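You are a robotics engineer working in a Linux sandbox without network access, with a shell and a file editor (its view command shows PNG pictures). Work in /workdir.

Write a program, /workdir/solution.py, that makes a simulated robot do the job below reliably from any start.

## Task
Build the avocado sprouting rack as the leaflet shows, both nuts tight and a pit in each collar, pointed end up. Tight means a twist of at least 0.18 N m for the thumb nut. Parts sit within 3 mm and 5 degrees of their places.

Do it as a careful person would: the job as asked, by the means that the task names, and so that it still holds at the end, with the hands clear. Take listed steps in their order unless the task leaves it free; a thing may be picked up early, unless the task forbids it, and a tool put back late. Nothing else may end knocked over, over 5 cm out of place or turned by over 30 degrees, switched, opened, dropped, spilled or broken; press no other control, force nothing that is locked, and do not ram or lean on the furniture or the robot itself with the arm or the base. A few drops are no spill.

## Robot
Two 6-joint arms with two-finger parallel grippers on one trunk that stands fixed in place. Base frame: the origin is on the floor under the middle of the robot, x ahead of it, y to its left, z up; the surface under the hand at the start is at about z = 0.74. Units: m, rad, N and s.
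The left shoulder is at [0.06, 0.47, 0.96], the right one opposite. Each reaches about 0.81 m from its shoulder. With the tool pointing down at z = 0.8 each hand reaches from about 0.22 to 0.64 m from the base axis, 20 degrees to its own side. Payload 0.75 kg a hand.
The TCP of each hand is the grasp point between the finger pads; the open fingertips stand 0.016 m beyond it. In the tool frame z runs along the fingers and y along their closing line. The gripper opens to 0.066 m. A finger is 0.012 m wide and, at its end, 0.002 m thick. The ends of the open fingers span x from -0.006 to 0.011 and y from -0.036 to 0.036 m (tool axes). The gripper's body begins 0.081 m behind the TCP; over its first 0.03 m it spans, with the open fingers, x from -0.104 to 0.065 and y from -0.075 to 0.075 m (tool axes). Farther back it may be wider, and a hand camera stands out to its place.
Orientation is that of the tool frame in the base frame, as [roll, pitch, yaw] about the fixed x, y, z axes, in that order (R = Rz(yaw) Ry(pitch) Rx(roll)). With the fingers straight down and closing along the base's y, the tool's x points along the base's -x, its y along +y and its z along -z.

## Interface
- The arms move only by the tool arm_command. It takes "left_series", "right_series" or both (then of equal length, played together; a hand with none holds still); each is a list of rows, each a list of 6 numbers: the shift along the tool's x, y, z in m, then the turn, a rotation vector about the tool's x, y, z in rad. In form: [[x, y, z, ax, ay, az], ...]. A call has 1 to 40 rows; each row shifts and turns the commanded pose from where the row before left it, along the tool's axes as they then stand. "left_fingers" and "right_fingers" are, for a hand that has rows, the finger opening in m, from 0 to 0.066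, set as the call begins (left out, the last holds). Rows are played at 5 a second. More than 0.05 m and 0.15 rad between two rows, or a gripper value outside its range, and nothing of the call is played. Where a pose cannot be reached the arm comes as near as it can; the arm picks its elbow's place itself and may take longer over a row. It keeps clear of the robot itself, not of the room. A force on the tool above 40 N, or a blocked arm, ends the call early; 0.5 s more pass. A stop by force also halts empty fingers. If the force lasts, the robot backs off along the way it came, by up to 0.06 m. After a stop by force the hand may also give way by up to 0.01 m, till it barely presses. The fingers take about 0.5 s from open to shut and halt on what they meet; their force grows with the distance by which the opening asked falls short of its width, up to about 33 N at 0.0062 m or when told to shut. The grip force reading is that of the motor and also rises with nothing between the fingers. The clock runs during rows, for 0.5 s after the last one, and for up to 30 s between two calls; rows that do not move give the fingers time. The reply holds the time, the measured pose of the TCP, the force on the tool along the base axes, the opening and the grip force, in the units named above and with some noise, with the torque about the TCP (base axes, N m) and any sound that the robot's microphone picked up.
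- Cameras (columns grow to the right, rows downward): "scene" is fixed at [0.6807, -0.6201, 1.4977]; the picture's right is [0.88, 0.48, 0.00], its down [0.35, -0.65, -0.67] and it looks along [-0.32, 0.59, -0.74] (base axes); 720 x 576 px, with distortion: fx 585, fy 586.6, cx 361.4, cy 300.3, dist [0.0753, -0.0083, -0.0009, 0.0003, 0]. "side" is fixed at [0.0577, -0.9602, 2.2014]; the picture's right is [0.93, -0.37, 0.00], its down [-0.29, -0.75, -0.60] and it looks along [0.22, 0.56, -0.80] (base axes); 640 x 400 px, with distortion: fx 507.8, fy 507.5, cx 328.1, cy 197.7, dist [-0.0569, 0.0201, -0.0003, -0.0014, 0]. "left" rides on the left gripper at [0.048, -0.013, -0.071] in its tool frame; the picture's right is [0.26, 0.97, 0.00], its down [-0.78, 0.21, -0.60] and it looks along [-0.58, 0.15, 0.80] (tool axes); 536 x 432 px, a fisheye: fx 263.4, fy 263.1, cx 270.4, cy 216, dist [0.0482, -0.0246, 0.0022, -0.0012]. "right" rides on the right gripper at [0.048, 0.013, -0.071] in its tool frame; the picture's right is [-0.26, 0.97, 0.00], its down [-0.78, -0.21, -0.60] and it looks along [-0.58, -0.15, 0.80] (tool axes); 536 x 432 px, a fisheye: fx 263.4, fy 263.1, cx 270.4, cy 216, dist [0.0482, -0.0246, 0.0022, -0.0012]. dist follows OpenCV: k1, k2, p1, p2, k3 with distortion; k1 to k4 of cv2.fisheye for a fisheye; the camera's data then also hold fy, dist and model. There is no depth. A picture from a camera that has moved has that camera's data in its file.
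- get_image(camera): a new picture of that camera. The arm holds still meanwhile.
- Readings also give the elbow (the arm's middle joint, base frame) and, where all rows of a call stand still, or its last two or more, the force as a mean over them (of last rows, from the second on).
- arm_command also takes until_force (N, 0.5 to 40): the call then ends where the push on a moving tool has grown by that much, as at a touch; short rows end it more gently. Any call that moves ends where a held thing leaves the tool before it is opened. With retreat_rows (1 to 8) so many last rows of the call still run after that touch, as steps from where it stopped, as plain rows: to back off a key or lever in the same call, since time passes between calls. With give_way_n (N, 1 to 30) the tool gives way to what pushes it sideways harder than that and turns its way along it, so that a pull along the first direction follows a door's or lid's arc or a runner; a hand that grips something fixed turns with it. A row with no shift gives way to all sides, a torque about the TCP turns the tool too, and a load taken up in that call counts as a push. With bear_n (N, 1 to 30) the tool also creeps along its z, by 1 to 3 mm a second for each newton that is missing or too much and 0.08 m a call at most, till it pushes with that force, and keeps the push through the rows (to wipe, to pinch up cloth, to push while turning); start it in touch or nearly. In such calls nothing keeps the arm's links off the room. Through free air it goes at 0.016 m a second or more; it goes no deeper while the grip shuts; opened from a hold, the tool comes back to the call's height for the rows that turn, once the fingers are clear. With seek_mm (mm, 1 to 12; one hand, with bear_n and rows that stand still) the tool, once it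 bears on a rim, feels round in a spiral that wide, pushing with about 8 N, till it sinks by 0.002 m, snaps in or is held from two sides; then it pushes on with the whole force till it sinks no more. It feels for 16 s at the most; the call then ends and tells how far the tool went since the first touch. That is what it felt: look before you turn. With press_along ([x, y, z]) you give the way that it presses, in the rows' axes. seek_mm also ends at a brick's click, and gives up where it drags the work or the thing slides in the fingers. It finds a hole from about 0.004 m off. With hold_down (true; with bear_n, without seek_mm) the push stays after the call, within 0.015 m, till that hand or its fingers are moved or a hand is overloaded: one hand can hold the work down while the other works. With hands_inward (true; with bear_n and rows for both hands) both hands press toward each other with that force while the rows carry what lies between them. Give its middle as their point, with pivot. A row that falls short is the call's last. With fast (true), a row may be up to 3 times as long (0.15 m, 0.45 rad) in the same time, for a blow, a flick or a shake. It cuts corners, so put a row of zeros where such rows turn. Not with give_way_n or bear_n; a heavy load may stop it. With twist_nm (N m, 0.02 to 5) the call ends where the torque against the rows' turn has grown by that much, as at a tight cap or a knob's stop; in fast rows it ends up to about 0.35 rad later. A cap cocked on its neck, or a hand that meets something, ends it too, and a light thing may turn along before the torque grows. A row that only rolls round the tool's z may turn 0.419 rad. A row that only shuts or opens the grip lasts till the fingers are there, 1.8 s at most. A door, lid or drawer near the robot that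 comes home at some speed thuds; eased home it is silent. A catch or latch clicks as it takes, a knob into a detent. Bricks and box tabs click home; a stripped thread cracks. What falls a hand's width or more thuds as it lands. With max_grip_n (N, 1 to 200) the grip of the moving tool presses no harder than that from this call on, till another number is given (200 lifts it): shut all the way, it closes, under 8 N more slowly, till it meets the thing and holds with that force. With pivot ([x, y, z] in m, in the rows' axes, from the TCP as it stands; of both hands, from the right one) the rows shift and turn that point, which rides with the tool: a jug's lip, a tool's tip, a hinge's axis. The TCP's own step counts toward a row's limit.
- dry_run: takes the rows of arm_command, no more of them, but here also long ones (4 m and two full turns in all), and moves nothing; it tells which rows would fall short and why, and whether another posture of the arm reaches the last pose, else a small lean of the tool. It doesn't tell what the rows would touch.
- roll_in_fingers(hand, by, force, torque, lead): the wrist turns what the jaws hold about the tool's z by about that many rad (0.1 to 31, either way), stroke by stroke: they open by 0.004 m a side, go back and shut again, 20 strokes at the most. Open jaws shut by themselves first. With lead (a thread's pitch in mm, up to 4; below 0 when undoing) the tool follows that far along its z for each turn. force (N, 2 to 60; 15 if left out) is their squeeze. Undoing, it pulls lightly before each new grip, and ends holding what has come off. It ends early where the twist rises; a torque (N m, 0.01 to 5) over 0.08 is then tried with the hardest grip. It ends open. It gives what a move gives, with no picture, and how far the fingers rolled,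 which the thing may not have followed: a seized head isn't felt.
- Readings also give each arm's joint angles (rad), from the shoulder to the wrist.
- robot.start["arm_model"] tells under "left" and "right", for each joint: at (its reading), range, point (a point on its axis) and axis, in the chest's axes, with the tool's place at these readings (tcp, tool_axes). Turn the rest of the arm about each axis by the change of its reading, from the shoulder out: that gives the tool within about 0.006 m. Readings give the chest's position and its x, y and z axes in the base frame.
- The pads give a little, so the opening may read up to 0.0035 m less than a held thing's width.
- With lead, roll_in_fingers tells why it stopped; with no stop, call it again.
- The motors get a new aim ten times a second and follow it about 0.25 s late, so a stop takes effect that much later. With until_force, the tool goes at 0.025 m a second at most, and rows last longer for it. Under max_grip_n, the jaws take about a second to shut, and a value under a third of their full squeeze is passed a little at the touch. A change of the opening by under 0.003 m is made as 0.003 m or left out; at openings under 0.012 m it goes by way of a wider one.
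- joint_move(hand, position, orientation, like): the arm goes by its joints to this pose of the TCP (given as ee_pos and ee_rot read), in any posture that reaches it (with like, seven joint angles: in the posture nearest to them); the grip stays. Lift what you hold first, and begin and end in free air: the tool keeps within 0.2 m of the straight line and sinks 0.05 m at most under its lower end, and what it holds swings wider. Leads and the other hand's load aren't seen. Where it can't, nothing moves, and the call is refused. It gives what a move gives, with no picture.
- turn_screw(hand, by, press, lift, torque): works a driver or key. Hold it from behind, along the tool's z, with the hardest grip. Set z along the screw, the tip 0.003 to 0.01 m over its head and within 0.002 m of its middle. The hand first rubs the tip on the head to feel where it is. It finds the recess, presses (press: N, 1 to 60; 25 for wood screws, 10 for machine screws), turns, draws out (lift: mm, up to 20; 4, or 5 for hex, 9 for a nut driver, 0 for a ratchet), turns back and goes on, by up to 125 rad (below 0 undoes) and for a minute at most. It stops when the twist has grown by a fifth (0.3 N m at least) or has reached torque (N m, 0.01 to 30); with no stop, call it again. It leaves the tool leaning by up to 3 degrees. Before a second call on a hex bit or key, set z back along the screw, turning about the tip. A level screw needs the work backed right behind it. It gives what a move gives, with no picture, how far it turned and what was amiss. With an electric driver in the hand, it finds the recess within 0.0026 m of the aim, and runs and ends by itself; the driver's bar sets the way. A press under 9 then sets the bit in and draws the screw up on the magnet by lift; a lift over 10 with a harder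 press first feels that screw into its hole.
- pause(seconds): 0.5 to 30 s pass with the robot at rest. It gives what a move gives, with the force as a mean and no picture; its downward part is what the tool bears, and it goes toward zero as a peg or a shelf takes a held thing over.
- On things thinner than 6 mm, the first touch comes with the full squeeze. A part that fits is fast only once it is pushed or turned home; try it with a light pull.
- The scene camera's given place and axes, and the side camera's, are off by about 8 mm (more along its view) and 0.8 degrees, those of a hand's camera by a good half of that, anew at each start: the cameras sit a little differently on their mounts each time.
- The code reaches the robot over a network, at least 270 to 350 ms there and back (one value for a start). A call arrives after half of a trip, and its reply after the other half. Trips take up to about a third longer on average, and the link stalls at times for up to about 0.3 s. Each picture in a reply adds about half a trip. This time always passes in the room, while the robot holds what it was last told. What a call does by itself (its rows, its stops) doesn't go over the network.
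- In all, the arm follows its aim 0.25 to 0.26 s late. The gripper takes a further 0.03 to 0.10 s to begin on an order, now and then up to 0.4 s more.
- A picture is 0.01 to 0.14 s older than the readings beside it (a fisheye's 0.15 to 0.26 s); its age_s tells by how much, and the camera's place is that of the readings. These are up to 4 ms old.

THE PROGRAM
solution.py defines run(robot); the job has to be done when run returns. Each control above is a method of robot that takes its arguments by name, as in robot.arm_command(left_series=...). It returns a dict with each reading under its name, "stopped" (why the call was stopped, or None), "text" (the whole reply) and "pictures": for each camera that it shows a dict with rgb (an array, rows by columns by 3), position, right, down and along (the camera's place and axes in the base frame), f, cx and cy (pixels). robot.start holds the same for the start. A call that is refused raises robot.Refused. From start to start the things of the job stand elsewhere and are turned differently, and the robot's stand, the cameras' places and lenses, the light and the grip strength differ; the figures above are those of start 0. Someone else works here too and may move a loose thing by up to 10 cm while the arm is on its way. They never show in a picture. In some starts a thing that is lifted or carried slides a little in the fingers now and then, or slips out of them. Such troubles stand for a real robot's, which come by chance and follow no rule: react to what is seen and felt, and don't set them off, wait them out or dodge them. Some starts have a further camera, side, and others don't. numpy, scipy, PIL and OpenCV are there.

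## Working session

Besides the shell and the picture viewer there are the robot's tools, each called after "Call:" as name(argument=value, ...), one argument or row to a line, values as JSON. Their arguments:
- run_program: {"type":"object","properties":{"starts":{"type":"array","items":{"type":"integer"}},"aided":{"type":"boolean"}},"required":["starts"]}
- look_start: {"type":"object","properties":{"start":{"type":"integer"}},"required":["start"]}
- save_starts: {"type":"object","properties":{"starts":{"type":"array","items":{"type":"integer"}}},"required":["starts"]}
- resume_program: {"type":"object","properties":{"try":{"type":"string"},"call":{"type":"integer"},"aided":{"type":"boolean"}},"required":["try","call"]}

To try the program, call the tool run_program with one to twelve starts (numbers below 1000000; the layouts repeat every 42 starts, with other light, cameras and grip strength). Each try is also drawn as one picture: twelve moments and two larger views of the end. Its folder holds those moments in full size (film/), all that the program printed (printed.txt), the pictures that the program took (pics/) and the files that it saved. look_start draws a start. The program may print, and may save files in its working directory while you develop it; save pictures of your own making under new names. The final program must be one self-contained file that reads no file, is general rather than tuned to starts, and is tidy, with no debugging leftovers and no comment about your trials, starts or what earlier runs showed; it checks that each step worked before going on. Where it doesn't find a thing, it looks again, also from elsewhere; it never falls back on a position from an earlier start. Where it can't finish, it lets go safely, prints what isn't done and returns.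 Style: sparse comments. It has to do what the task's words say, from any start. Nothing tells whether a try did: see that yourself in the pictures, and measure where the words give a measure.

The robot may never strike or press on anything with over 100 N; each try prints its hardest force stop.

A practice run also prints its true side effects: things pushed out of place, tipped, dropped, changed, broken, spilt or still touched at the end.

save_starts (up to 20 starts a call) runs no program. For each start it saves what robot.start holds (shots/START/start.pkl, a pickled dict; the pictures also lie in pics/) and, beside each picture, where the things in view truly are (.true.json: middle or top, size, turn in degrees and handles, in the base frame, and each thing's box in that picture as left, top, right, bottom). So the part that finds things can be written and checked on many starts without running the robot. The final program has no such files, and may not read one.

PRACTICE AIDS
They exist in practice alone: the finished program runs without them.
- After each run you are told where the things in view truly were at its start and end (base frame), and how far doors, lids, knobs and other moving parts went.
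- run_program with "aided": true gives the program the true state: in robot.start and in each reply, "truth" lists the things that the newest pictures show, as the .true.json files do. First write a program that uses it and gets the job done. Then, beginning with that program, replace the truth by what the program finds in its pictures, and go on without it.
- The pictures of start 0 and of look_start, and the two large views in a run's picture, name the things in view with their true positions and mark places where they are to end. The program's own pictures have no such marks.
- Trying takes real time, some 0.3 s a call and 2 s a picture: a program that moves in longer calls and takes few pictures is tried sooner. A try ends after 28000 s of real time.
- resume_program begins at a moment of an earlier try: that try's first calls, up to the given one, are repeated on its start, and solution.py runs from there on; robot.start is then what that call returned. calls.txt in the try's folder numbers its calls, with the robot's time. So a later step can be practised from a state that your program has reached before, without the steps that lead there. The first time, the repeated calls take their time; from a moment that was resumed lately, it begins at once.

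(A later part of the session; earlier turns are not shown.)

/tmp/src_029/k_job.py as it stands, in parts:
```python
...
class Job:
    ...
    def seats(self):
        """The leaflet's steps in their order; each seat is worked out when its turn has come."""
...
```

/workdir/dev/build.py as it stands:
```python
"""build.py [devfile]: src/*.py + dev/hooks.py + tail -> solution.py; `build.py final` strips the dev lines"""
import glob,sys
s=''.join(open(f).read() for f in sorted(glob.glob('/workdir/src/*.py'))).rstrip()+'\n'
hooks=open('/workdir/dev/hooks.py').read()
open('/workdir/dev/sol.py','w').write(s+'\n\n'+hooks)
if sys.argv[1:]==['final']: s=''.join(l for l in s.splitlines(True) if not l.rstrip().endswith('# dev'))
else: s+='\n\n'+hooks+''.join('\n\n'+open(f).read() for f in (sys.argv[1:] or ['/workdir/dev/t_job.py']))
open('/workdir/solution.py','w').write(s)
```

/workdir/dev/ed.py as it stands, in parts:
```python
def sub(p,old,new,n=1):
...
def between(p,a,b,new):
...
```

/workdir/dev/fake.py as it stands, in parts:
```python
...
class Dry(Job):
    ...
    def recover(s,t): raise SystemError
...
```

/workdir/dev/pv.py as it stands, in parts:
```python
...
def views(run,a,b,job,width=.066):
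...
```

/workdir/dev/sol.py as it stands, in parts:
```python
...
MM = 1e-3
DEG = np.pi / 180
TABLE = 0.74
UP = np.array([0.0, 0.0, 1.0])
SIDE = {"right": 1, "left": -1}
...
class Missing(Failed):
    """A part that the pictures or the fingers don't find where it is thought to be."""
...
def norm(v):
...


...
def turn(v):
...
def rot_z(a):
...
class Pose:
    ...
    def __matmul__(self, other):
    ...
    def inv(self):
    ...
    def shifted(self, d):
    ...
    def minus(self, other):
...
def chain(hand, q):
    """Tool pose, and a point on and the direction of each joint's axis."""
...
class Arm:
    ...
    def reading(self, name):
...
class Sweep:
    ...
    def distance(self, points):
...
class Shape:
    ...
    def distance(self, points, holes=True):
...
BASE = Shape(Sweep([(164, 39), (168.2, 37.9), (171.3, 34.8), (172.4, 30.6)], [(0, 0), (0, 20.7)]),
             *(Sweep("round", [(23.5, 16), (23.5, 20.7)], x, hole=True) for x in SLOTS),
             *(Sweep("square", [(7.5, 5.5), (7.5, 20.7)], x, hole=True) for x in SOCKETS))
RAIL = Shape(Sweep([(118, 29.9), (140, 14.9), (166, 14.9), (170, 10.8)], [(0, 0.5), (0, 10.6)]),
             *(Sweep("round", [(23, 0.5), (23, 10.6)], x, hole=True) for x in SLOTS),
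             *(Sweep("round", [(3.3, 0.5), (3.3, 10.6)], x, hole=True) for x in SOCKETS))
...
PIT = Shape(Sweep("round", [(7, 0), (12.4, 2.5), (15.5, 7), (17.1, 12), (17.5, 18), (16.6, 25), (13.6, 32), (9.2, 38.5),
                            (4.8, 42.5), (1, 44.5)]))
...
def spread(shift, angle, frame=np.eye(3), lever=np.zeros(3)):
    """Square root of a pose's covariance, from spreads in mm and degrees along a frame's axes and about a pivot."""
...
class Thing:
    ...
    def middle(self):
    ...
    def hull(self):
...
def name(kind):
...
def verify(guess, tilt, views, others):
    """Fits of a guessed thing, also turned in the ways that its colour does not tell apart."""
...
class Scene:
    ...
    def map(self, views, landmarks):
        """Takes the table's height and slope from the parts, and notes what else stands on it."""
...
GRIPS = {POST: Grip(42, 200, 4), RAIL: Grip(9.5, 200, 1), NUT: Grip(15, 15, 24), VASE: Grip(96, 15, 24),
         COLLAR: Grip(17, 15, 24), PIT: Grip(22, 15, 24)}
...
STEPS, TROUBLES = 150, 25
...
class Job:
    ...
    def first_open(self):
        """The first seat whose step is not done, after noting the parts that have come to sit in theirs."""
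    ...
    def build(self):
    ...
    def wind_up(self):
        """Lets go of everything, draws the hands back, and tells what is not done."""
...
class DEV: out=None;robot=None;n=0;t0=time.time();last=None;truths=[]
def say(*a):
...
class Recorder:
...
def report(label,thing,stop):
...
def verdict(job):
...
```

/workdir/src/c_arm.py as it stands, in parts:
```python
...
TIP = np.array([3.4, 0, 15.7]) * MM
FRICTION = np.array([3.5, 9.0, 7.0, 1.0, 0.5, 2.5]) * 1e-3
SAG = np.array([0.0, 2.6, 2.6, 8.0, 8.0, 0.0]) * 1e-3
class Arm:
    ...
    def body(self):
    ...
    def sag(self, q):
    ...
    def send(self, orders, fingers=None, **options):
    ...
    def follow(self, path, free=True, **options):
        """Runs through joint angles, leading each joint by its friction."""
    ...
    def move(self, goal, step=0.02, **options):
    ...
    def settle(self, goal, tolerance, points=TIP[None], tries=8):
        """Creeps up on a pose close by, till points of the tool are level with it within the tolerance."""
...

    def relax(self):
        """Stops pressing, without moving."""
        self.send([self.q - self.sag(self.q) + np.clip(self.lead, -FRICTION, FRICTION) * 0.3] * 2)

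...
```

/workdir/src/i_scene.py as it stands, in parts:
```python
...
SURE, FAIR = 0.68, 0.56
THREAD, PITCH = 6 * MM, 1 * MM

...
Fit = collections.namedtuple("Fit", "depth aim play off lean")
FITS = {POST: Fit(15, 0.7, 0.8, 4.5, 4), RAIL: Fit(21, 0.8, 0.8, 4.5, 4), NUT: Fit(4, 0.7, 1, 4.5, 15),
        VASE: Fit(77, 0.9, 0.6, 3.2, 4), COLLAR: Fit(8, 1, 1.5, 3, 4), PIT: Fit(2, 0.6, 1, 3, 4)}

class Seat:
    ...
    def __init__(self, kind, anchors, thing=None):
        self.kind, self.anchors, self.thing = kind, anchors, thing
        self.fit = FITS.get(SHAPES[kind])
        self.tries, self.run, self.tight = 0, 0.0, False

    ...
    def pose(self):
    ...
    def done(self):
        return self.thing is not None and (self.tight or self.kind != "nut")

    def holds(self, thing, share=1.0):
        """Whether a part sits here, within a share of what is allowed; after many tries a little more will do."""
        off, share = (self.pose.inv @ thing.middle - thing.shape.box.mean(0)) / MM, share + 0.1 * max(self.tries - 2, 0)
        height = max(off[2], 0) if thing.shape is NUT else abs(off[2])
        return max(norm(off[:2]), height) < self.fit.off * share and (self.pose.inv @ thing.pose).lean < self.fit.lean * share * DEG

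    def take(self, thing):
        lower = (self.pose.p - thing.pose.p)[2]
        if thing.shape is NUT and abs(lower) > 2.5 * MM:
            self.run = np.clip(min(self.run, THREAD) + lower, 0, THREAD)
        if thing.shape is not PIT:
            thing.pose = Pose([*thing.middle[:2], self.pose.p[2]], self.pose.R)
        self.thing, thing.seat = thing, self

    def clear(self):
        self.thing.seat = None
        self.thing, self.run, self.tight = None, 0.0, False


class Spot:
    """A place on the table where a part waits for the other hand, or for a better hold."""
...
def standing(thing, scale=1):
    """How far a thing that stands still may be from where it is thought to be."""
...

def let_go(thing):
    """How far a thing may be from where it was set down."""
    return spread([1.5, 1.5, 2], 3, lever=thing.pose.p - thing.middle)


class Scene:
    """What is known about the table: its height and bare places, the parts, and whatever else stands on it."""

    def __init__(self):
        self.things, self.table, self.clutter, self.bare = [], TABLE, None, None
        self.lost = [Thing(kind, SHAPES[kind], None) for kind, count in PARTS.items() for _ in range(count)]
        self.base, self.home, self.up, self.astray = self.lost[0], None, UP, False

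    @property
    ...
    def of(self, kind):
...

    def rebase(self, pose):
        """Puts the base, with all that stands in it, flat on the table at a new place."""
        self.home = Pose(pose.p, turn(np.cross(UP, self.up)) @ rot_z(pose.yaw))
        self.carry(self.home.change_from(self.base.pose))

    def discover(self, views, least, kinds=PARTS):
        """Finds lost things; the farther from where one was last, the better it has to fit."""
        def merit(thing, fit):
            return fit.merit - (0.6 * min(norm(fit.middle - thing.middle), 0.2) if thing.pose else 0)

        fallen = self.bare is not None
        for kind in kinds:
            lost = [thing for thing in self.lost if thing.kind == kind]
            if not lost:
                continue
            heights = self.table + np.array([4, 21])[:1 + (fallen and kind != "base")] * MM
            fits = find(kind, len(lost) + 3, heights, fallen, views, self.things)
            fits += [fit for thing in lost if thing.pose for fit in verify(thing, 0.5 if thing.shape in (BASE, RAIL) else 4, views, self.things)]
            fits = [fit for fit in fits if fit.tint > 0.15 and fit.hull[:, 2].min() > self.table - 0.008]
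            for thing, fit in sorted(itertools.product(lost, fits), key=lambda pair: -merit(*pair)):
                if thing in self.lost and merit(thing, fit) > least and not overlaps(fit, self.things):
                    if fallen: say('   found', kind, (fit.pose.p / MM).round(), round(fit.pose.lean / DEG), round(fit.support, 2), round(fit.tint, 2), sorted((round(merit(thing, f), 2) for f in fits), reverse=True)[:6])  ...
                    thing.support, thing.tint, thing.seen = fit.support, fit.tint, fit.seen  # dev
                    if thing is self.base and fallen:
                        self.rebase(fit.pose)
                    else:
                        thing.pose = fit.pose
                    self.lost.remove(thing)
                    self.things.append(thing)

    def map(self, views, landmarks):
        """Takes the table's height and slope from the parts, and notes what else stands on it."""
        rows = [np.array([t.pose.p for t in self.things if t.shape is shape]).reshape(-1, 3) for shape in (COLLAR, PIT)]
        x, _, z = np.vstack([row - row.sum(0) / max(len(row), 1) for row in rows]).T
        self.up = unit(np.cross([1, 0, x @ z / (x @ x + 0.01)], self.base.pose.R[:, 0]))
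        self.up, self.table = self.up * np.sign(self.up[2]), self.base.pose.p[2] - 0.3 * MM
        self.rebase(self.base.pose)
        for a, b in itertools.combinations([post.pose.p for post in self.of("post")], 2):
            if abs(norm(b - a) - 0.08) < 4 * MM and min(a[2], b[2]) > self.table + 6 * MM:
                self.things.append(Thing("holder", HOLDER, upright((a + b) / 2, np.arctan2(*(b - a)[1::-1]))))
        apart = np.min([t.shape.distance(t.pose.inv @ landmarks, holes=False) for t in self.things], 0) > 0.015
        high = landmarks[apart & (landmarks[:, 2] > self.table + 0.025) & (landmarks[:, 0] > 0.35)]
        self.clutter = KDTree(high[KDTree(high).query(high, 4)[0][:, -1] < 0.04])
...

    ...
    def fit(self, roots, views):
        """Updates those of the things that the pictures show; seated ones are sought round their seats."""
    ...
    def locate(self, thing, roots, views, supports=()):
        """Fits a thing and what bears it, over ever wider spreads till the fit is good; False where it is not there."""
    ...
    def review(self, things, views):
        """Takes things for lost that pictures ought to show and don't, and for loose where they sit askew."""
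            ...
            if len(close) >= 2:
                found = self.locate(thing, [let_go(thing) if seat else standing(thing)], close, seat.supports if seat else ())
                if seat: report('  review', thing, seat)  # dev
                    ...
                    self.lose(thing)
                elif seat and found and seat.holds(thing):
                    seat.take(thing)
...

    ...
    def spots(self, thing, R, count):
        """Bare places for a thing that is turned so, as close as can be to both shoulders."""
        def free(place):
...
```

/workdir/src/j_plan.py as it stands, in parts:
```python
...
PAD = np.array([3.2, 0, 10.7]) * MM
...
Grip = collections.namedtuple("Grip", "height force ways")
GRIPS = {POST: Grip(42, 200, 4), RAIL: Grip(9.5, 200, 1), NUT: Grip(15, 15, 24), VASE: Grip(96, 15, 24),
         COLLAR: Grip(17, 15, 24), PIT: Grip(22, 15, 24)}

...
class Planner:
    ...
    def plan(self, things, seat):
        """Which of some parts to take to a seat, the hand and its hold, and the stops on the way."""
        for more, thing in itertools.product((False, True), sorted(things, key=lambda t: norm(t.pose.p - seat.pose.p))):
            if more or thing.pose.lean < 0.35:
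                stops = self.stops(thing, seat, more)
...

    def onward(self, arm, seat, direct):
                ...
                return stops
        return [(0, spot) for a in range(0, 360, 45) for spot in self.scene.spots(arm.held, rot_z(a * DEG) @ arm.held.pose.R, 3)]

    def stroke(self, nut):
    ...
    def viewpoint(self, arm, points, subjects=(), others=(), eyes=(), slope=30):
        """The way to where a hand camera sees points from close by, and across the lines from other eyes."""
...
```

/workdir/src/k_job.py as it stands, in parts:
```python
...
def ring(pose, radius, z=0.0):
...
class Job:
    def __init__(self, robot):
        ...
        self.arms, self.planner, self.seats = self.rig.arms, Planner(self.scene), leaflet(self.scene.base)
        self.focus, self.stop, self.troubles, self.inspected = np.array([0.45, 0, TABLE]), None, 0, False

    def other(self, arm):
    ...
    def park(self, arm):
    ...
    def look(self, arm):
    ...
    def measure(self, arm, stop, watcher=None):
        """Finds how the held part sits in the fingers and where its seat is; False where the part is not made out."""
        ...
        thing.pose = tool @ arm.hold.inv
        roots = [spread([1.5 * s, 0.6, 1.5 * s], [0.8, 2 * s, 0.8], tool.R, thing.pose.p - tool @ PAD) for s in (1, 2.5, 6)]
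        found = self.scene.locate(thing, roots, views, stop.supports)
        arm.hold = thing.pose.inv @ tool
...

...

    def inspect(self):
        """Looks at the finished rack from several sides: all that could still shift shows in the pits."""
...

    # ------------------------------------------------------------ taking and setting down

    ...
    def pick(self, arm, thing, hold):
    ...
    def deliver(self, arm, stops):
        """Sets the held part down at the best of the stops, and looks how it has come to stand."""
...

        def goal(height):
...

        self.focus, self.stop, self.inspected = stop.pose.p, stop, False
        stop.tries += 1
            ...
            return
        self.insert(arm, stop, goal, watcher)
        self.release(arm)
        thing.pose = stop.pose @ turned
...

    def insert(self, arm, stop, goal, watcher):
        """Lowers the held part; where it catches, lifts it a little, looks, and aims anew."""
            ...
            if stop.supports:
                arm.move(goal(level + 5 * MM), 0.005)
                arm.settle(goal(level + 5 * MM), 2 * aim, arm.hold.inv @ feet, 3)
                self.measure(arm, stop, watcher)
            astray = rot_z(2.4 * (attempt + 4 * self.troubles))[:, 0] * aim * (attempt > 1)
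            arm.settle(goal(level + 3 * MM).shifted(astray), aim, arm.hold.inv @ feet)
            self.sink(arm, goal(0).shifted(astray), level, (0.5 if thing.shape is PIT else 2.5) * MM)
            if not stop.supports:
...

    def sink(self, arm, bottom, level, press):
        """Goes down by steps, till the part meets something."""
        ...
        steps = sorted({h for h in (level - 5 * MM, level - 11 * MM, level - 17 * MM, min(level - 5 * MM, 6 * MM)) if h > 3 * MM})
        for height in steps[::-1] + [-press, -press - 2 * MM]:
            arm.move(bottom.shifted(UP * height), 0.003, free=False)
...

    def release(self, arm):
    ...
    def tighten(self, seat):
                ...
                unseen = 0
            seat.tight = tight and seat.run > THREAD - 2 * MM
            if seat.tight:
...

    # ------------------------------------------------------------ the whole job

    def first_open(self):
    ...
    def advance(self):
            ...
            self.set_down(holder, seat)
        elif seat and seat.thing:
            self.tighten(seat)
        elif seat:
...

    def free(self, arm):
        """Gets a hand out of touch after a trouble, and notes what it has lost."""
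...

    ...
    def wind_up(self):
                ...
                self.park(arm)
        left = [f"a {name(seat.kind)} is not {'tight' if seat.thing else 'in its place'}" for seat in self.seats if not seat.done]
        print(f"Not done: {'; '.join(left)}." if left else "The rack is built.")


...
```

View /workdir/tmp/a.png

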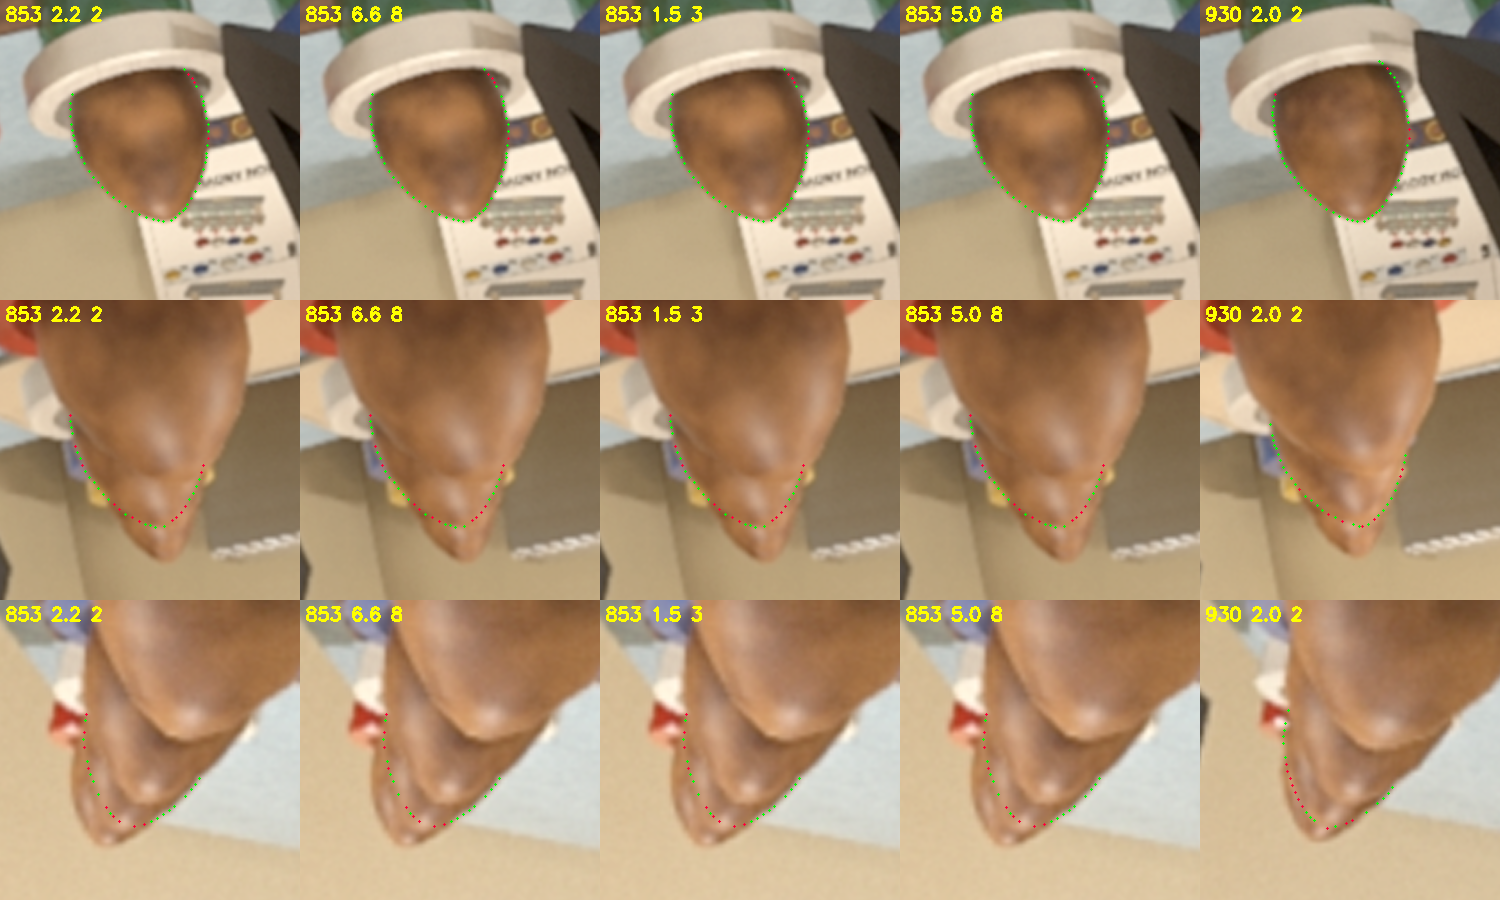

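```bash
cd /workdir; cp -r src tmp/src_030; cat > tmp/e1.py <<'E'
import sys;sys.path.insert(0,'dev')
from ed import sub,between
# arm
sub('src/c_arm.py','''    def relax(self):''','''    def press(self, force, rolls):
        """Bears straight down with a force, while the wrist rolls through some angles."""
        tool, points, axes = chain(self.hand, self.q)
        torque = np.cross(tool @ TIP - points, axes) @ UP * force
        order = self.q - self.sag(self.q) + SAG * torque + FRICTION * np.tanh(torque / 0.3)
        self.send([order + roll * np.eye(6)[5] for roll in rolls])

    def relax(self):''')
# scene
p='src/i_scene.py'
sub(p,"PIT: Fit(2, 0.6, 1, 3, 4)}","PIT: Fit(2, 0.6, 1, 6, 45)}")
sub(p,"self.tries, self.run, self.tight = 0, 0.0, False","self.tries, self.run, self.finished = 0, 0.0, False")
sub(p,"self.thing, self.run, self.tight = None, 0.0, False","self.thing, self.run, self.finished = None, 0.0, False")
sub(p,'''        return self.thing is not None and (self.tight or self.kind != "nut")
''','''        return self.thing is not None and (self.finished or self.kind not in ("nut", "pit"))

    def lean(self, thing):
        return (self.pose.inv @ thing.pose).lean / DEG
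''')
sub(p,"(self.pose.inv @ thing.pose).lean < self.fit.lean * share * DEG","self.lean(thing) < self.fit.lean * share")
sub(p,'''        if thing.shape is not PIT:
            thing.pose = Pose([*thing.middle[:2], self.pose.p[2]], self.pose.R)
''','''        if thing.shape is PIT:
            self.finished &= self.lean(thing) < 7
        else:
            thing.pose = Pose([*thing.middle[:2], self.pose.p[2]], self.pose.R)
''')
between(p,'def let_go(thing):','class Scene:','''def let_go(thing, seated):
    """Ever wider spreads for how far a thing may be from where it was set down."""
    lever = thing.pose.p - thing.middle
    if not seated:
        return [spread([shift, shift, 2], [0.2, 0.2, 3], lever=lever) for shift in (2, 6)]
    if thing.shape is PIT:
        return [spread(0.8, [tilt, tilt, 0.1], lever=-UP * PIT.box[1, 0]) for tilt in (6, 15, 35)]
    return [spread([1.5, 1.5, 2], 3, lever=lever)]


''')
sub(p,'''        self.home = Pose(pose.p, turn(np.cross(UP, self.up)) @ rot_z(pose.yaw))
''','''        self.home = self.level(pose)
''')
sub(p,'''    def rebase(self, pose):''','''    def level(self, pose):
        return Pose(pose.p, turn(np.cross(UP, self.up)) @ rot_z(pose.yaw))

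    def rebase(self, pose):''')
sub(p,'''        self.rebase(self.base.pose)
        for a, b''','''        self.rebase(self.base.pose)
        for pit in self.of("pit"):
            pit.pose = self.level(pit.pose).shifted(pit.middle - self.level(pit.pose) @ PIT.box.mean(0))
        for a, b''')
sub(p,"verify(thing, 0.5 if thing.shape in (BASE, RAIL) else 4, views, self.things)","verify(thing, SWAY.get(thing.shape, 4), views, self.things)")
sub(p,"THREAD, PITCH =","SWAY = {BASE: 0.5, RAIL: 0.5, PIT: 15}\nTHREAD, PITCH =")
sub(p,"[let_go(thing) if seat else standing(thing)]","let_go(thing, True) if seat else [standing(thing)]")
sub(p,"elif seat and found and seat.holds(thing):","elif seat and found and seat.holds(thing, 1.25):")
# planner
p='src/j_plan.py'
sub(p,'''        for more, thing in itertools.product((False, True), sorted(things, key=lambda t: norm(t.pose.p - seat.pose.p))):
''','''        things = sorted(things, key=lambda thing: norm(thing.pose.p - seat.pose.p))
        in_the_way = [thing for thing in things if thing.shape.distance(seat.pose.inv @ thing.hull, holes=False).min() < 2 * MM]
        for more, thing in itertools.product((False, True), in_the_way or things):
''')
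sub(p,'''        return [(0, spot) for a in range(0, 360, 45) for spot in self.scene.spots(arm.held, rot_z(a * DEG) @ arm.held.pose.R, 3)]
''','''        spots = [spot for a in range(0, 360, 45) for spot in self.scene.spots(arm.held, rot_z(a * DEG) @ arm.held.pose.R, 3)]
        drop = max(arm.held.hull[:, 2].min() - arm.body.pose.__matmul__(arm.body.shape.points)[:, 2].min() + 4 * MM, 0)
        return [(0, Spot(spot.pose.shifted(UP * drop))) for spot in spots]
'''.replace('arm.body.pose.__matmul__(arm.body.shape.points)','(arm.pose @ arm.body.shape.points)'))
sub(p,"PIT: Grip(22, 15, 24)}","PIT: Grip(19.5, 15, 24)}")
# job
p='src/k_job.py'
sub(p,"self.focus, self.stop, self.troubles, self.inspected = np.array([0.45, 0, TABLE]), None, 0, False","self.focus, self.stop, self.troubles = np.array([0.45, 0, TABLE]), None, 0")
sub(p,'''        roots = [spread([1.5 * s, 0.6, 1.5 * s], [0.8, 2 * s, 0.8], tool.R, thing.pose.p - tool @ PAD) for s in (1, 2.5, 6)]
''','''        slides = ((1.5, 0.1 if thing.shape is PIT else 2), (4, 5), (9, 12))
        roots = [spread([shift, 0.6, shift], np.minimum(angle, [0.8, 90, 0.8]), tool.R, thing.pose.p - tool @ PAD) for shift, angle in slides]
''')
between(p,'    def inspect(self):','    # ------------------------------------------------------------ taking','''    def inspect(self, seat):
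        """Looks at a pit along both diagonals of the rack, where no other pit is behind it."""
        pit, views, self.focus = seat.thing, [], seat.pose.p
        for arm in sorted(self.arms.values(), key=lambda arm: norm(arm.pose.p - self.focus))[::-1]:
            self.park(self.other(arm))
            across = seat.pose @ [1, SIDE[arm.hand], 0]
            arm.follow(self.planner.viewpoint(arm, ring(seat.pose, 0.015, 0.025), [pit], self.other(arm).limbs, [across], 15))
            views.append(self.look(arm))
        self.scene.review([other for other in self.scene.of("pit") if other.seat and other is not pit], views)
        found = self.scene.locate(pit, let_go(pit, True), views, seat.supports)
        report('  inspected', pit, seat)  # dev
        if not found:
            seat.clear()
            raise Missing(pit)

''')
sub(p,"self.focus, self.stop, self.inspected = stop.pose.p, stop, False","self.focus, self.stop = stop.pose.p, stop")
between(p,"        self.insert(arm, stop, goal, watcher)\n","    def insert(self",'''        if thing.shape is PIT and stop.supports:
            self.bed(arm, stop, goal, watcher)
        else:
            self.insert(arm, stop, goal, watcher)
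        self.release(arm)
        thing.pose = (stop.pose @ turned).shifted((thing.pose.p - stop.pose.p) * [1, 1, 0] * (not stop.supports))
        found = self.scene.locate(thing, let_go(thing, stop.supports), [self.look(a) for a in (arm, watcher) if a], stop.supports)
        report('  placed', thing, stop)  # dev
        if not found:
            raise Missing(thing)

    def align(self, arm, seat, goal, height, watcher, feet):
        """Holds a part just over its seat, and looks at both."""
        arm.move(goal(height), 0.005)
        arm.settle(goal(height), 2 * seat.fit.aim * MM, arm.hold.inv @ feet, 3)
        self.measure(arm, seat, watcher)

    def bed(self, arm, seat, goal, watcher):
        """Wriggles a pit down into its collar, which centres under it; else it would roll askew when let go."""
        foot = np.zeros((1, 3))
        self.align(arm, seat, goal, 7 * MM, watcher, foot)
        arm.settle(goal(3 * MM), seat.fit.aim * MM, arm.hold.inv @ foot)
        arm.move(goal(0), 0.003, free=False)
        arm.press(5, 0.14 * np.sin(np.r_[0, 0, np.linspace(0, 4 * np.pi, 21), 0]))
        arm.relax()

''')
sub(p,'''                arm.move(goal(level + 5 * MM), 0.005)
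                arm.settle(goal(level + 5 * MM), 2 * aim, arm.hold.inv @ feet, 3)
                self.measure(arm, stop, watcher)
''','''                self.align(arm, stop, goal, level + 5 * MM, watcher, feet)
''')
sub(p,"self.sink(arm, goal(0).shifted(astray), level, (0.5 if thing.shape is PIT else 2.5) * MM)","self.sink(arm, goal(0).shifted(astray), level)")
sub(p,"def sink(self, arm, bottom, level, press):","def sink(self, arm, bottom, level):")
sub(p,"[-press, -press - 2 * MM]","[-2.5 * MM, -4.5 * MM]")
sub(p,"seat.tight","seat.finished",n=0)
sub(p,'''    # ------------------------------------------------------------ the whole job
''','''    def straighten(self, seat):
        """Sets a pit anew if it leans."""
        self.inspect(seat)
        seat.finished = seat.lean(seat.thing) < np.interp(seat.tries, [2, 7], [3.3, 4.6])
        if not seat.finished:
            seat.clear()
            self.fetch(seat)

    # ------------------------------------------------------------ the whole job

    def fetch(self, seat):
        thing, hand, hold, stops = self.planner.plan(list(filter(self.is_loose, self.scene.of(seat.kind))), seat)
        self.pick(self.arms[hand], thing, hold)
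        self.deliver(self.arms[hand], stops)
''')
between(p,"        elif seat and seat.thing:\n            self.tighten","    def free(self",'''        elif seat and not seat.thing:
            self.fetch(seat)
        elif seat:
            (self.tighten if seat.kind == "nut" else self.straighten)(seat)
        return bool(holder or seat)

''')
sub(p,'''        left = [f"a {name(seat.kind)} is not {'tight' if seat.thing else 'in its place'}" for seat in self.seats if not seat.done]
''','''        faults = {"nut": "tight", "pit": "upright"}
        left = [f"a {name(seat.kind)} is not {faults[seat.kind] if seat.thing else 'in its place'}" for seat in self.seats if not seat.done]
''')
E
python3 tmp/e1.py && python3 dev/build.py && cat dev/fake.py | head -120
```

```text
"""kinematic dry run of the whole job on truth layouts"""
from offl import *
import sol,json
from colstat import SH
KIND={'slate':'base','walnut':'rail','rack':'post','glass':'vase','avocado':'pit'}
class Fake:
    Refused=Exception
    def __init__(s,start): s.start=start;s.last=dict(start);s.n=0;s.rows=0;s.pose={h:tool_reading(start,h) for h in SIDE}
    def arm_command(s,**k):
        s.n+=1;r=s.last=dict(s.last)
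        for h in SIDE:
            if h+'_series' not in k: continue
            a=s.job.arms[h];s.rows+=len(k[h+'_series']);q=a.order+a.sag(a.order)-np.clip(a.lead,-FRICTION,FRICTION)*0;T=forward(h,q)
            if (abs(q[[0,3,5]])>3).any() or q[1]>1.215 or q[2]<.3 or not .08<q[4]<2.15: say('LIMIT',q)
            r[h+'_ee_pos']=T.p;r[h+'_ee_rot']=Rotation.from_matrix(T.R).as_euler('xyz');g=SIDE[h];r[h+'_joint angles']=[g*q[0],q[1],0,q[2],g*q[3],q[4],g*q[5]]
            if h+'_fingers' in k: r[h+'_grip_width']=k[h+'_fingers'] or s.job.width
        r['stopped']=None;r['left_torque']=r['right_torque']=[0,0,0]
        if 'twist_nm' in k:
            s.tw=getattr(s,'tw',0)+1
            if s.tw%3!=1: r['stopped']='torque grew'
        return r
class Dry(Job):
    def look(s,arm): v=View.__new__(View);v.q=arm.q;v.pose=arm.errors.camera(arm.q);return v
    def grip(s,arm,thing,hold,force): s.width=span(thing.shape,hold);Job.grip(s,arm,thing,hold,force)
    def recover(s,t): raise SystemError
def setup(n,mod=None):
    rng=np.random.default_rng(n);jit=n>=20;n%=20
    st=pickle.load(open(f'/workdir/shots/{n}/start.pkl','rb'));R=Fake(st);J=R.job=Dry(R);S=J.scene
    for t in json.load(open(f'/workdir/shots/{n}/pics/000_scene.true.json'))['things']+sum((json.load(open(f'/workdir/shots/{n}/pics/000_{c}.true.json'))['things'] for c in SIDE),[]):
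        k=t['name'].split()[0];k=KIND.get(k,k)
        if k in SH and all(norm(u.pose.p[:2]-t['centre'][:2])>.01 for u in S.things): S.things.append(Thing(k,SH[k],upright([*t['centre'][:2],t['foot_top_z'][0]],t['yaw']*DEG)))
    for t in S.of('post'): S.things.append(Thing('nut',NUT,upright([*(t.pose@[0,-.07,0])[:2],.744])))
    if jit:
        b,r=S.of('base')[0],S.of('rail')[0];d=np.r_[rng.uniform(-.01,.02),rng.uniform(-.02,.02),0]
        for k in range(99):
            B=Pose(b.pose.p+d,rot_z(rng.uniform(-102,-80)*DEG));Rr=Pose(r.pose.p+d+np.r_[rng.uniform(-.015,.015),rng.uniform(-.02,.02),0],rot_z(rng.uniform(-108,-75)*DEG))
            if BASE.distance(B.inv@(Rr@RAIL.hull)).min()>.02: b.pose,r.pose=B,Rr;break
        for t in S.things:
            if t not in (b,r): t.pose=t.pose.shifted(d*[.5,1,1])
    a,b=(p.pose for p in S.of('post'));S.things.append(Thing('holder',HOLDER,upright((a.p+b.p)/2,np.arctan2(*(b.p-a.p)[1::-1]))))
    base=S.of('base')[0].pose;G=grid(*BENCH,TABLE);edge=min(base.p[0]-.15,.32)
    S.bare=np.maximum(np.minimum(G[...,0]-edge,.17-abs(G[...,1]-base.p[1])),0)
    b=S.of('base')[0];S.things.remove(b);S.base.pose=S.home=b.pose;S.things.append(S.base)
    def locate(t,roots,v,sup=()):
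        for u in (t,*sup): u.__dict__.update(seen=100,support=1)
        if t.shape is NUT and t.seat: t.pose=t.seat.pose
        return True
    S.locate=locate;S.lost=[];S.review=lambda *a:None
    if mod: mod(S,rng)
    for a in J.arms.values(): a.move(tool_pose([*a.pose.p[:2],1.02],0));J.park(a)
    return J,R
def one(n,mod=None):
    sol.FRICTION[:]=1e-6
    J,R=setup(n,mod);sol.DEV.out=open(f'/workdir/tmp/dry{n}.txt','w');t=time.time();miss={k:n-len(J.scene.of(k)) for k,n in PARTS.items() if n!=len(J.scene.of(k))}
    try: J.build();res='ok'
    except SystemError as e: res='FAIL'
    L=open(f'/workdir/tmp/dry{n}.txt').read().split('\n')
    return f'{n} {miss or ""} {res} {time.time()-t:.0f}s calls {R.n} rows {R.rows} minslack {min(int(l.split()[5]) for l in L if "route" in l)} '+' '.join('{}{}:{}/{}'.format(w[1][:2],w[3][0].upper(),w[7],w[5]) for w in (l.split() for l in L if l.startswith('pick')))+' '+' | '.join(l.replace('tighten by ','') for l in L if l.startswith(('tighten','TROUBLE','LIMIT')))
if __name__=='__main__':
    from multiprocessing import Pool
    for r in Pool(2).imap(one,list(map(int,sys.argv[1:])) or range(20)): print(r,flush=True)
```

```bash
cd /workdir; cat > dev/t_pit.py <<'E'
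class Lab(Job):
    rng=np.random.default_rng(sum(map(ord,os.getcwd())));F=(19.5,15,5,1)
    def fetch(s,seat):
        if seat.kind=='pit':
            c=s.rng.choice;Lab.F=(c([19.5,22]),c([15,200]),c([3,7]),c([0,1]));GRIPS[PIT]=Grip(float(Lab.F[0]),int(Lab.F[1]),24);say('FACTORS',*Lab.F)
        Job.fetch(s,seat)
    def bed(s,arm,seat,goal,watcher):
        foot=np.zeros((1,3));thing=arm.held;report('  hover',thing,seat)
        s.align(arm,seat,goal,7*MM,watcher,foot);report('  near',thing,seat)
        arm.settle(goal(3*MM),seat.fit.aim*MM,arm.hold.inv@foot);b=goal(0)
        tell=lambda w:say('    '+w,((arm.pose@PAD-b@PAD)/MM).round(1),(arm.pose.minus(b)[3:]/DEG).round(1),arm.reading('contact_force'),arm.width)
        arm.move(b,.003,free=False);tell('down')
        arm.press(Lab.F[2],Lab.F[3]*.14*np.sin(np.r_[0,0,np.linspace(0,4*np.pi,21),0]) if Lab.F[3] else [0]*6);tell('pressed')
        arm.relax();tell('relaxed')
        s.look(watcher or arm);report('  before',thing,seat)
def run(robot):
    DEV.out=open('out.txt','w');DEV.t0=time.time();DEV.robot=Recorder(robot);job=Lab(DEV.robot)
    try:
        job.build();verdict(job)
        if not job.first_open():
            say('EXTRA');job.troubles=TROUBLES-4
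            for seat in job.seats[-4:]*3:
                if job.rig.last['t']>3100 or job.first_open(): break
                seat.clear();seat.tries=0
                try: job.fetch(seat)
                except Failed as f: say('TROUBLE',f);job.recover(f)
                job.build()
    except Exception: say(traceback.format_exc());print(traceback.format_exc()[-100:])
    try: job.wind_up();verdict(job)
    except Exception: say(traceback.format_exc());print(traceback.format_exc()[-100:])
    say('END',job.rig.last['t'],round(time.time()-DEV.t0),round(time.process_time()))
E
python3 dev/build.py dev/t_pit.py; cd dev; time OMP_NUM_THREADS=1 python3 fake.py $(seq 0 27) | cut -c1-420
```

```text
< truncated: earlier output is in /tmp/bash_jobs.1000/8a1f17e49ed8/stdout >
R:0/0.0 vaR:30/1.8 vaR:20/0.7 vaR:10/0.2 vaR:0/0.0 yeL:0/0.0 blL:10/0.3 whL:25/1.1 reL:35/3.2 piL:10/4.4 piL:25/6.1 piL:0/3.5 piL:35/8.2 left tilt 0 arc 260 | right tilt 0 arc 260
1  ok 45s calls 445 rows 4786 minslack -1 poR:25/3.3 poR:0/0.0 raR:10/5.1 nuR:25/1.4 nuR:0/0.1 vaR:20/0.7 vaR:10/0.2 vaR:0/0.0 vaR:0/0.0 yeL:10/0.2 blL:25/1.2 whL:35/2.9 reL:20/5.9 reR:20/1.0 piL:20/6.1 piL:10/7.8 piR:0/3.6 piL:10/4.4 piL:10/7.8 piR:0/3.6 left tilt 0 arc 260 | right tilt 0 arc 260
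2  ok 30s calls 436 rows 4685 minslack -1 poR:10/4.4 poL:10/0.2 poR:10/0.4 raL:25/6.8 nuR:10/5.2 nuL:10/0.6 nuR:10/0.2 vaR:10/4.3 vaL:10/0.2 vaR:45/4.0 vaR:30/2.1 vaR:20/0.8 yeL:0/0.0 blL:10/0.3 whL:20/0.7 reL:30/1.8 piL:0/4.1 piL:20/5.4 piL:0/3.5 piL:30/6.8 left tilt 0 arc 260 | right tilt 0 arc 260
3  ok 30s calls 486 rows 5229 minslack -1 poR:0/5.0 poL:20/1.0 poR:0/0.0 raR:30/8.4 nuR:40/3.4 nuR:0/0.0 vaR:30/1.9 vaR:20/0.7 vaR:10/0.2 vaR:10/0.2 yeL:25/1.1 blL:35/2.6 whL:35/7.8 whR:10/0.2 reL:10/4.7 reR:10/0.4 piL:35/7.8 piL:10/8.7 piR:10/4.4 piL:20/6.0 piL:25/9.0 piR:0/3.5 left tilt 10 arc 140 | right tilt 0 arc 260
4  ok 38s calls 451 rows 4877 minslack 0 poR:10/4.4 poL:10/0.2 poR:0/0.0 raR:35/8.7 nuR:10/5.3 nuL:10/0.6 nuR:0/0.0 vaR:40/4.7 vaR:30/1.6 vaR:20/0.7 vaR:10/0.2 yeL:10/0.4 blL:25/1.2 whL:35/2.7 reL:0/5.3 reR:20/1.1 piL:20/6.1 piL:35/7.9 piL:10/4.7 piL:20/8.4 piR:0/3.5 left tilt 0 arc 260 | right tilt 0 arc 260
5  ok 41s calls 426 rows 4571 minslack -1 poR:0/4.2 poL:10/0.2 poR:0/0.0 raL:20/5.9 nuR:0/4.6 nuL:0/0.2 nuR:0/0.0 vaR:40/2.9 vaR:25/1.1 vaR:10/0.3 vaR:0/0.0 yeL:0/0.0 blL:0/0.0 whL:20/0.7 reL:30/1.7 piL:0/3.5 piL:10/5.1 piL:0/3.5 piL:25/6.8 left tilt 0 arc 260 | right tilt 0 arc 260
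6  ok 63s calls 428 rows 4585 minslack 0 poR:0/4.1 poL:0/0.0 poR:0/0.0 raL:20/5.8 nuR:0/4.6 nuL:0/0.2 nuR:0/0.0 vaR:40/3.0 vaR:25/1.1 vaR:10/0.2 vaR:0/0.0 yeL:0/0.0 blL:0/0.1 whL:20/0.7 reL:25/1.4 piL:0/3.6 piL:10/5.0 piL:0/3.5 piL:25/6.3 left tilt 0 arc 260 | right tilt 0 arc 260
7  ok 53s calls 440 rows 4796 minslack -1 poR:0/4.3 poL:10/0.3 poR:0/0.0 raR:10/8.1 nuR:40/3.6 nuR:0/0.0 vaR:30/2.0 vaR:20/0.7 vaR:10/0.2 vaR:0/0.0 yeL:10/0.2 blL:20/0.8 whL:30/2.3 reL:20/6.1 reR:20/0.9 piL:20/5.5 piL:30/7.4 piL:0/4.1 piL:20/8.4 piR:0/3.7 left tilt 0 arc 260 | right tilt 0 arc 260
8  ok 33s calls 526 rows 5492 minslack -1 poR:40/4.9 poR:0/0.0 raR:30/7.6 nuR:30/1.8 nuR:0/0.0 vaR:25/1.1 vaR:20/0.7 vaR:10/0.2 vaR:10/0.2 yeL:30/2.4 blL:10/4.8 blR:10/0.4 whL:40/10.2 whR:0/0.1 reL:10/4.9 reR:10/0.3 piL:10/8.7 piR:10/4.5 piL:20/8.4 piR:0/3.6 piL:30/7.3 piL:25/9.6 piR:0/3.5 left tilt 20 arc 100 | right tilt 0 arc 260
9  ok 43s calls 438 rows 4760 minslack -3 poR:0/4.4 poL:10/0.4 poR:0/0.0 raR:25/7.7 nuR:40/4.0 nuR:0/0.0 vaR:35/2.2 vaR:20/0.8 vaR:10/0.2 vaR:0/0.0 yeL:10/0.2 blL:20/0.8 whL:30/2.0 reL:25/6.1 reR:20/0.8 piL:20/5.5 piL:30/7.3 piL:0/4.0 piL:20/8.8 piR:0/4.0 left tilt 0 arc 260 | right tilt 0 arc 260
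10  ok 43s calls 425 rows 4643 minslack -1 poR:10/4.2 poL:0/0.0 poR:0/0.0 raR:20/6.1 nuR:0/4.7 nuL:0/0.4 nuR:0/0.1 vaR:35/2.3 vaR:20/0.7 vaR:10/0.2 vaR:0/0.0 yeL:0/0.1 blL:10/0.4 whL:25/1.1 reL:35/2.6 piL:10/4.6 piL:20/6.1 piL:0/3.6 piL:35/7.8 left tilt 0 arc 260 | right tilt 0 arc 260
11  ok 52s calls 456 rows 4904 minslack 0 poR:10/4.4 poL:10/0.2 poR:0/0.0 raR:30/7.6 nuR:30/2.0 nuR:0/0.0 vaR:25/1.1 vaR:20/0.7 vaR:10/0.2 vaR:0/0.0 yeL:20/0.7 blL:30/1.7 whL:40/5.0 reL:20/6.3 reR:25/1.3 piL:30/6.8 piL:20/9.4 piR:0/3.7 piL:10/5.1 piL:20/9.2 piR:0/3.7 left tilt 0 arc 260 | right tilt 0 arc 260
12  ok 52s calls 501 rows 5301 minslack 2 poR:25/3.0 poR:0/0.0 raR:10/5.5 nuR:25/1.3 nuR:0/0.0 vaR:20/0.7 vaR:10/0.2 vaR:0/0.0 vaR:0/0.0 yeL:30/1.6 blR:35/3.1 whL:25/6.2 whR:10/0.2 reL:10/4.6 reR:10/0.2 piL:10/8.3 piR:0/4.0 piL:10/8.2 piR:0/3.9 piL:30/6.8 piL:20/8.5 piR:0/3.6 left tilt 20 arc 110 | right tilt 0 arc 260
13  ok 58s calls 415 rows 4521 minslack 0 poR:0/4.1 poL:0/0.0 poR:0/0.0 raR:20/6.6 nuR:35/3.5 nuR:0/0.1 vaR:30/1.7 vaR:20/0.7 vaR:10/0.2 vaR:0/0.0 yeL:0/0.0 blL:10/0.
Still running in the background as job /tmp/bash_jobs.1000/8a1f17e49ed8 (pid 9233).
```

```bash
cd /workdir; awk '{print $1,$2,$3,$4,$9,$10}' /tmp/bash_jobs.1000/8a1f17e49ed8/stdout | tr '\n' ';'; grep -c -E "FAIL|TROUBLE|LIMIT" /tmp/bash_jobs.1000/8a1f17e49ed8/stdout; ls runs | cut -c1-3 | uniq | tr '\n' ' '; du -sh runs; rm -rf runs/02[0-8]_*/ov runs/02[0-8]_*/pics; df -h . | tail -1
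```

```text
0 ok 39s calls -1 poR:0/4.1;1 ok 45s calls -1 poR:25/3.3;2 ok 30s calls -1 poR:10/4.4;3 ok 30s calls -1 poR:0/5.0;4 ok 38s calls 0 poR:10/4.4;5 ok 41s calls -1 poR:0/4.2;6 ok 63s calls 0 poR:0/4.1;7 ok 53s calls -1 poR:0/4.3;8 ok 33s calls -1 poR:40/4.9;9 ok 43s calls -3 poR:0/4.4;10 ok 43s calls -1 poR:10/4.2;11 ok 52s calls 0 poR:10/4.4;12 ok 52s calls 2 poR:25/3.0;13 ok 58s calls 0 poR:0/4.1;14 ok 37s calls 0 poR:10/4.5;15 ok 42s calls -1 poR:0/6.3;16 ok 48s calls -1 poR:10/4.6;17 ok 44s calls -1 poR:10/4.5;18 ok 58s calls 0 poR:0/4.1;19 ok 38s calls 0 poR:45/5.6;20 ok 47s calls 0 poR:0/4.1;21 ok 49s calls -2 poR:30/3.8;22 ok 34s calls -1 poR:10/4.4;23 ok 30s calls -1 poR:0/5.3;24 ok 34s calls -2 poR:10/4.4;25 ok 49s calls -1 poR:0/4.1;26 ok 51s calls 0 poR:0/4.2;27 ok 39s calls -1 poR:10/4.4;0
002 003 004 005 027 028 029 030 12G	runs
/dev/vda        252G   13G   69G  16% /
```

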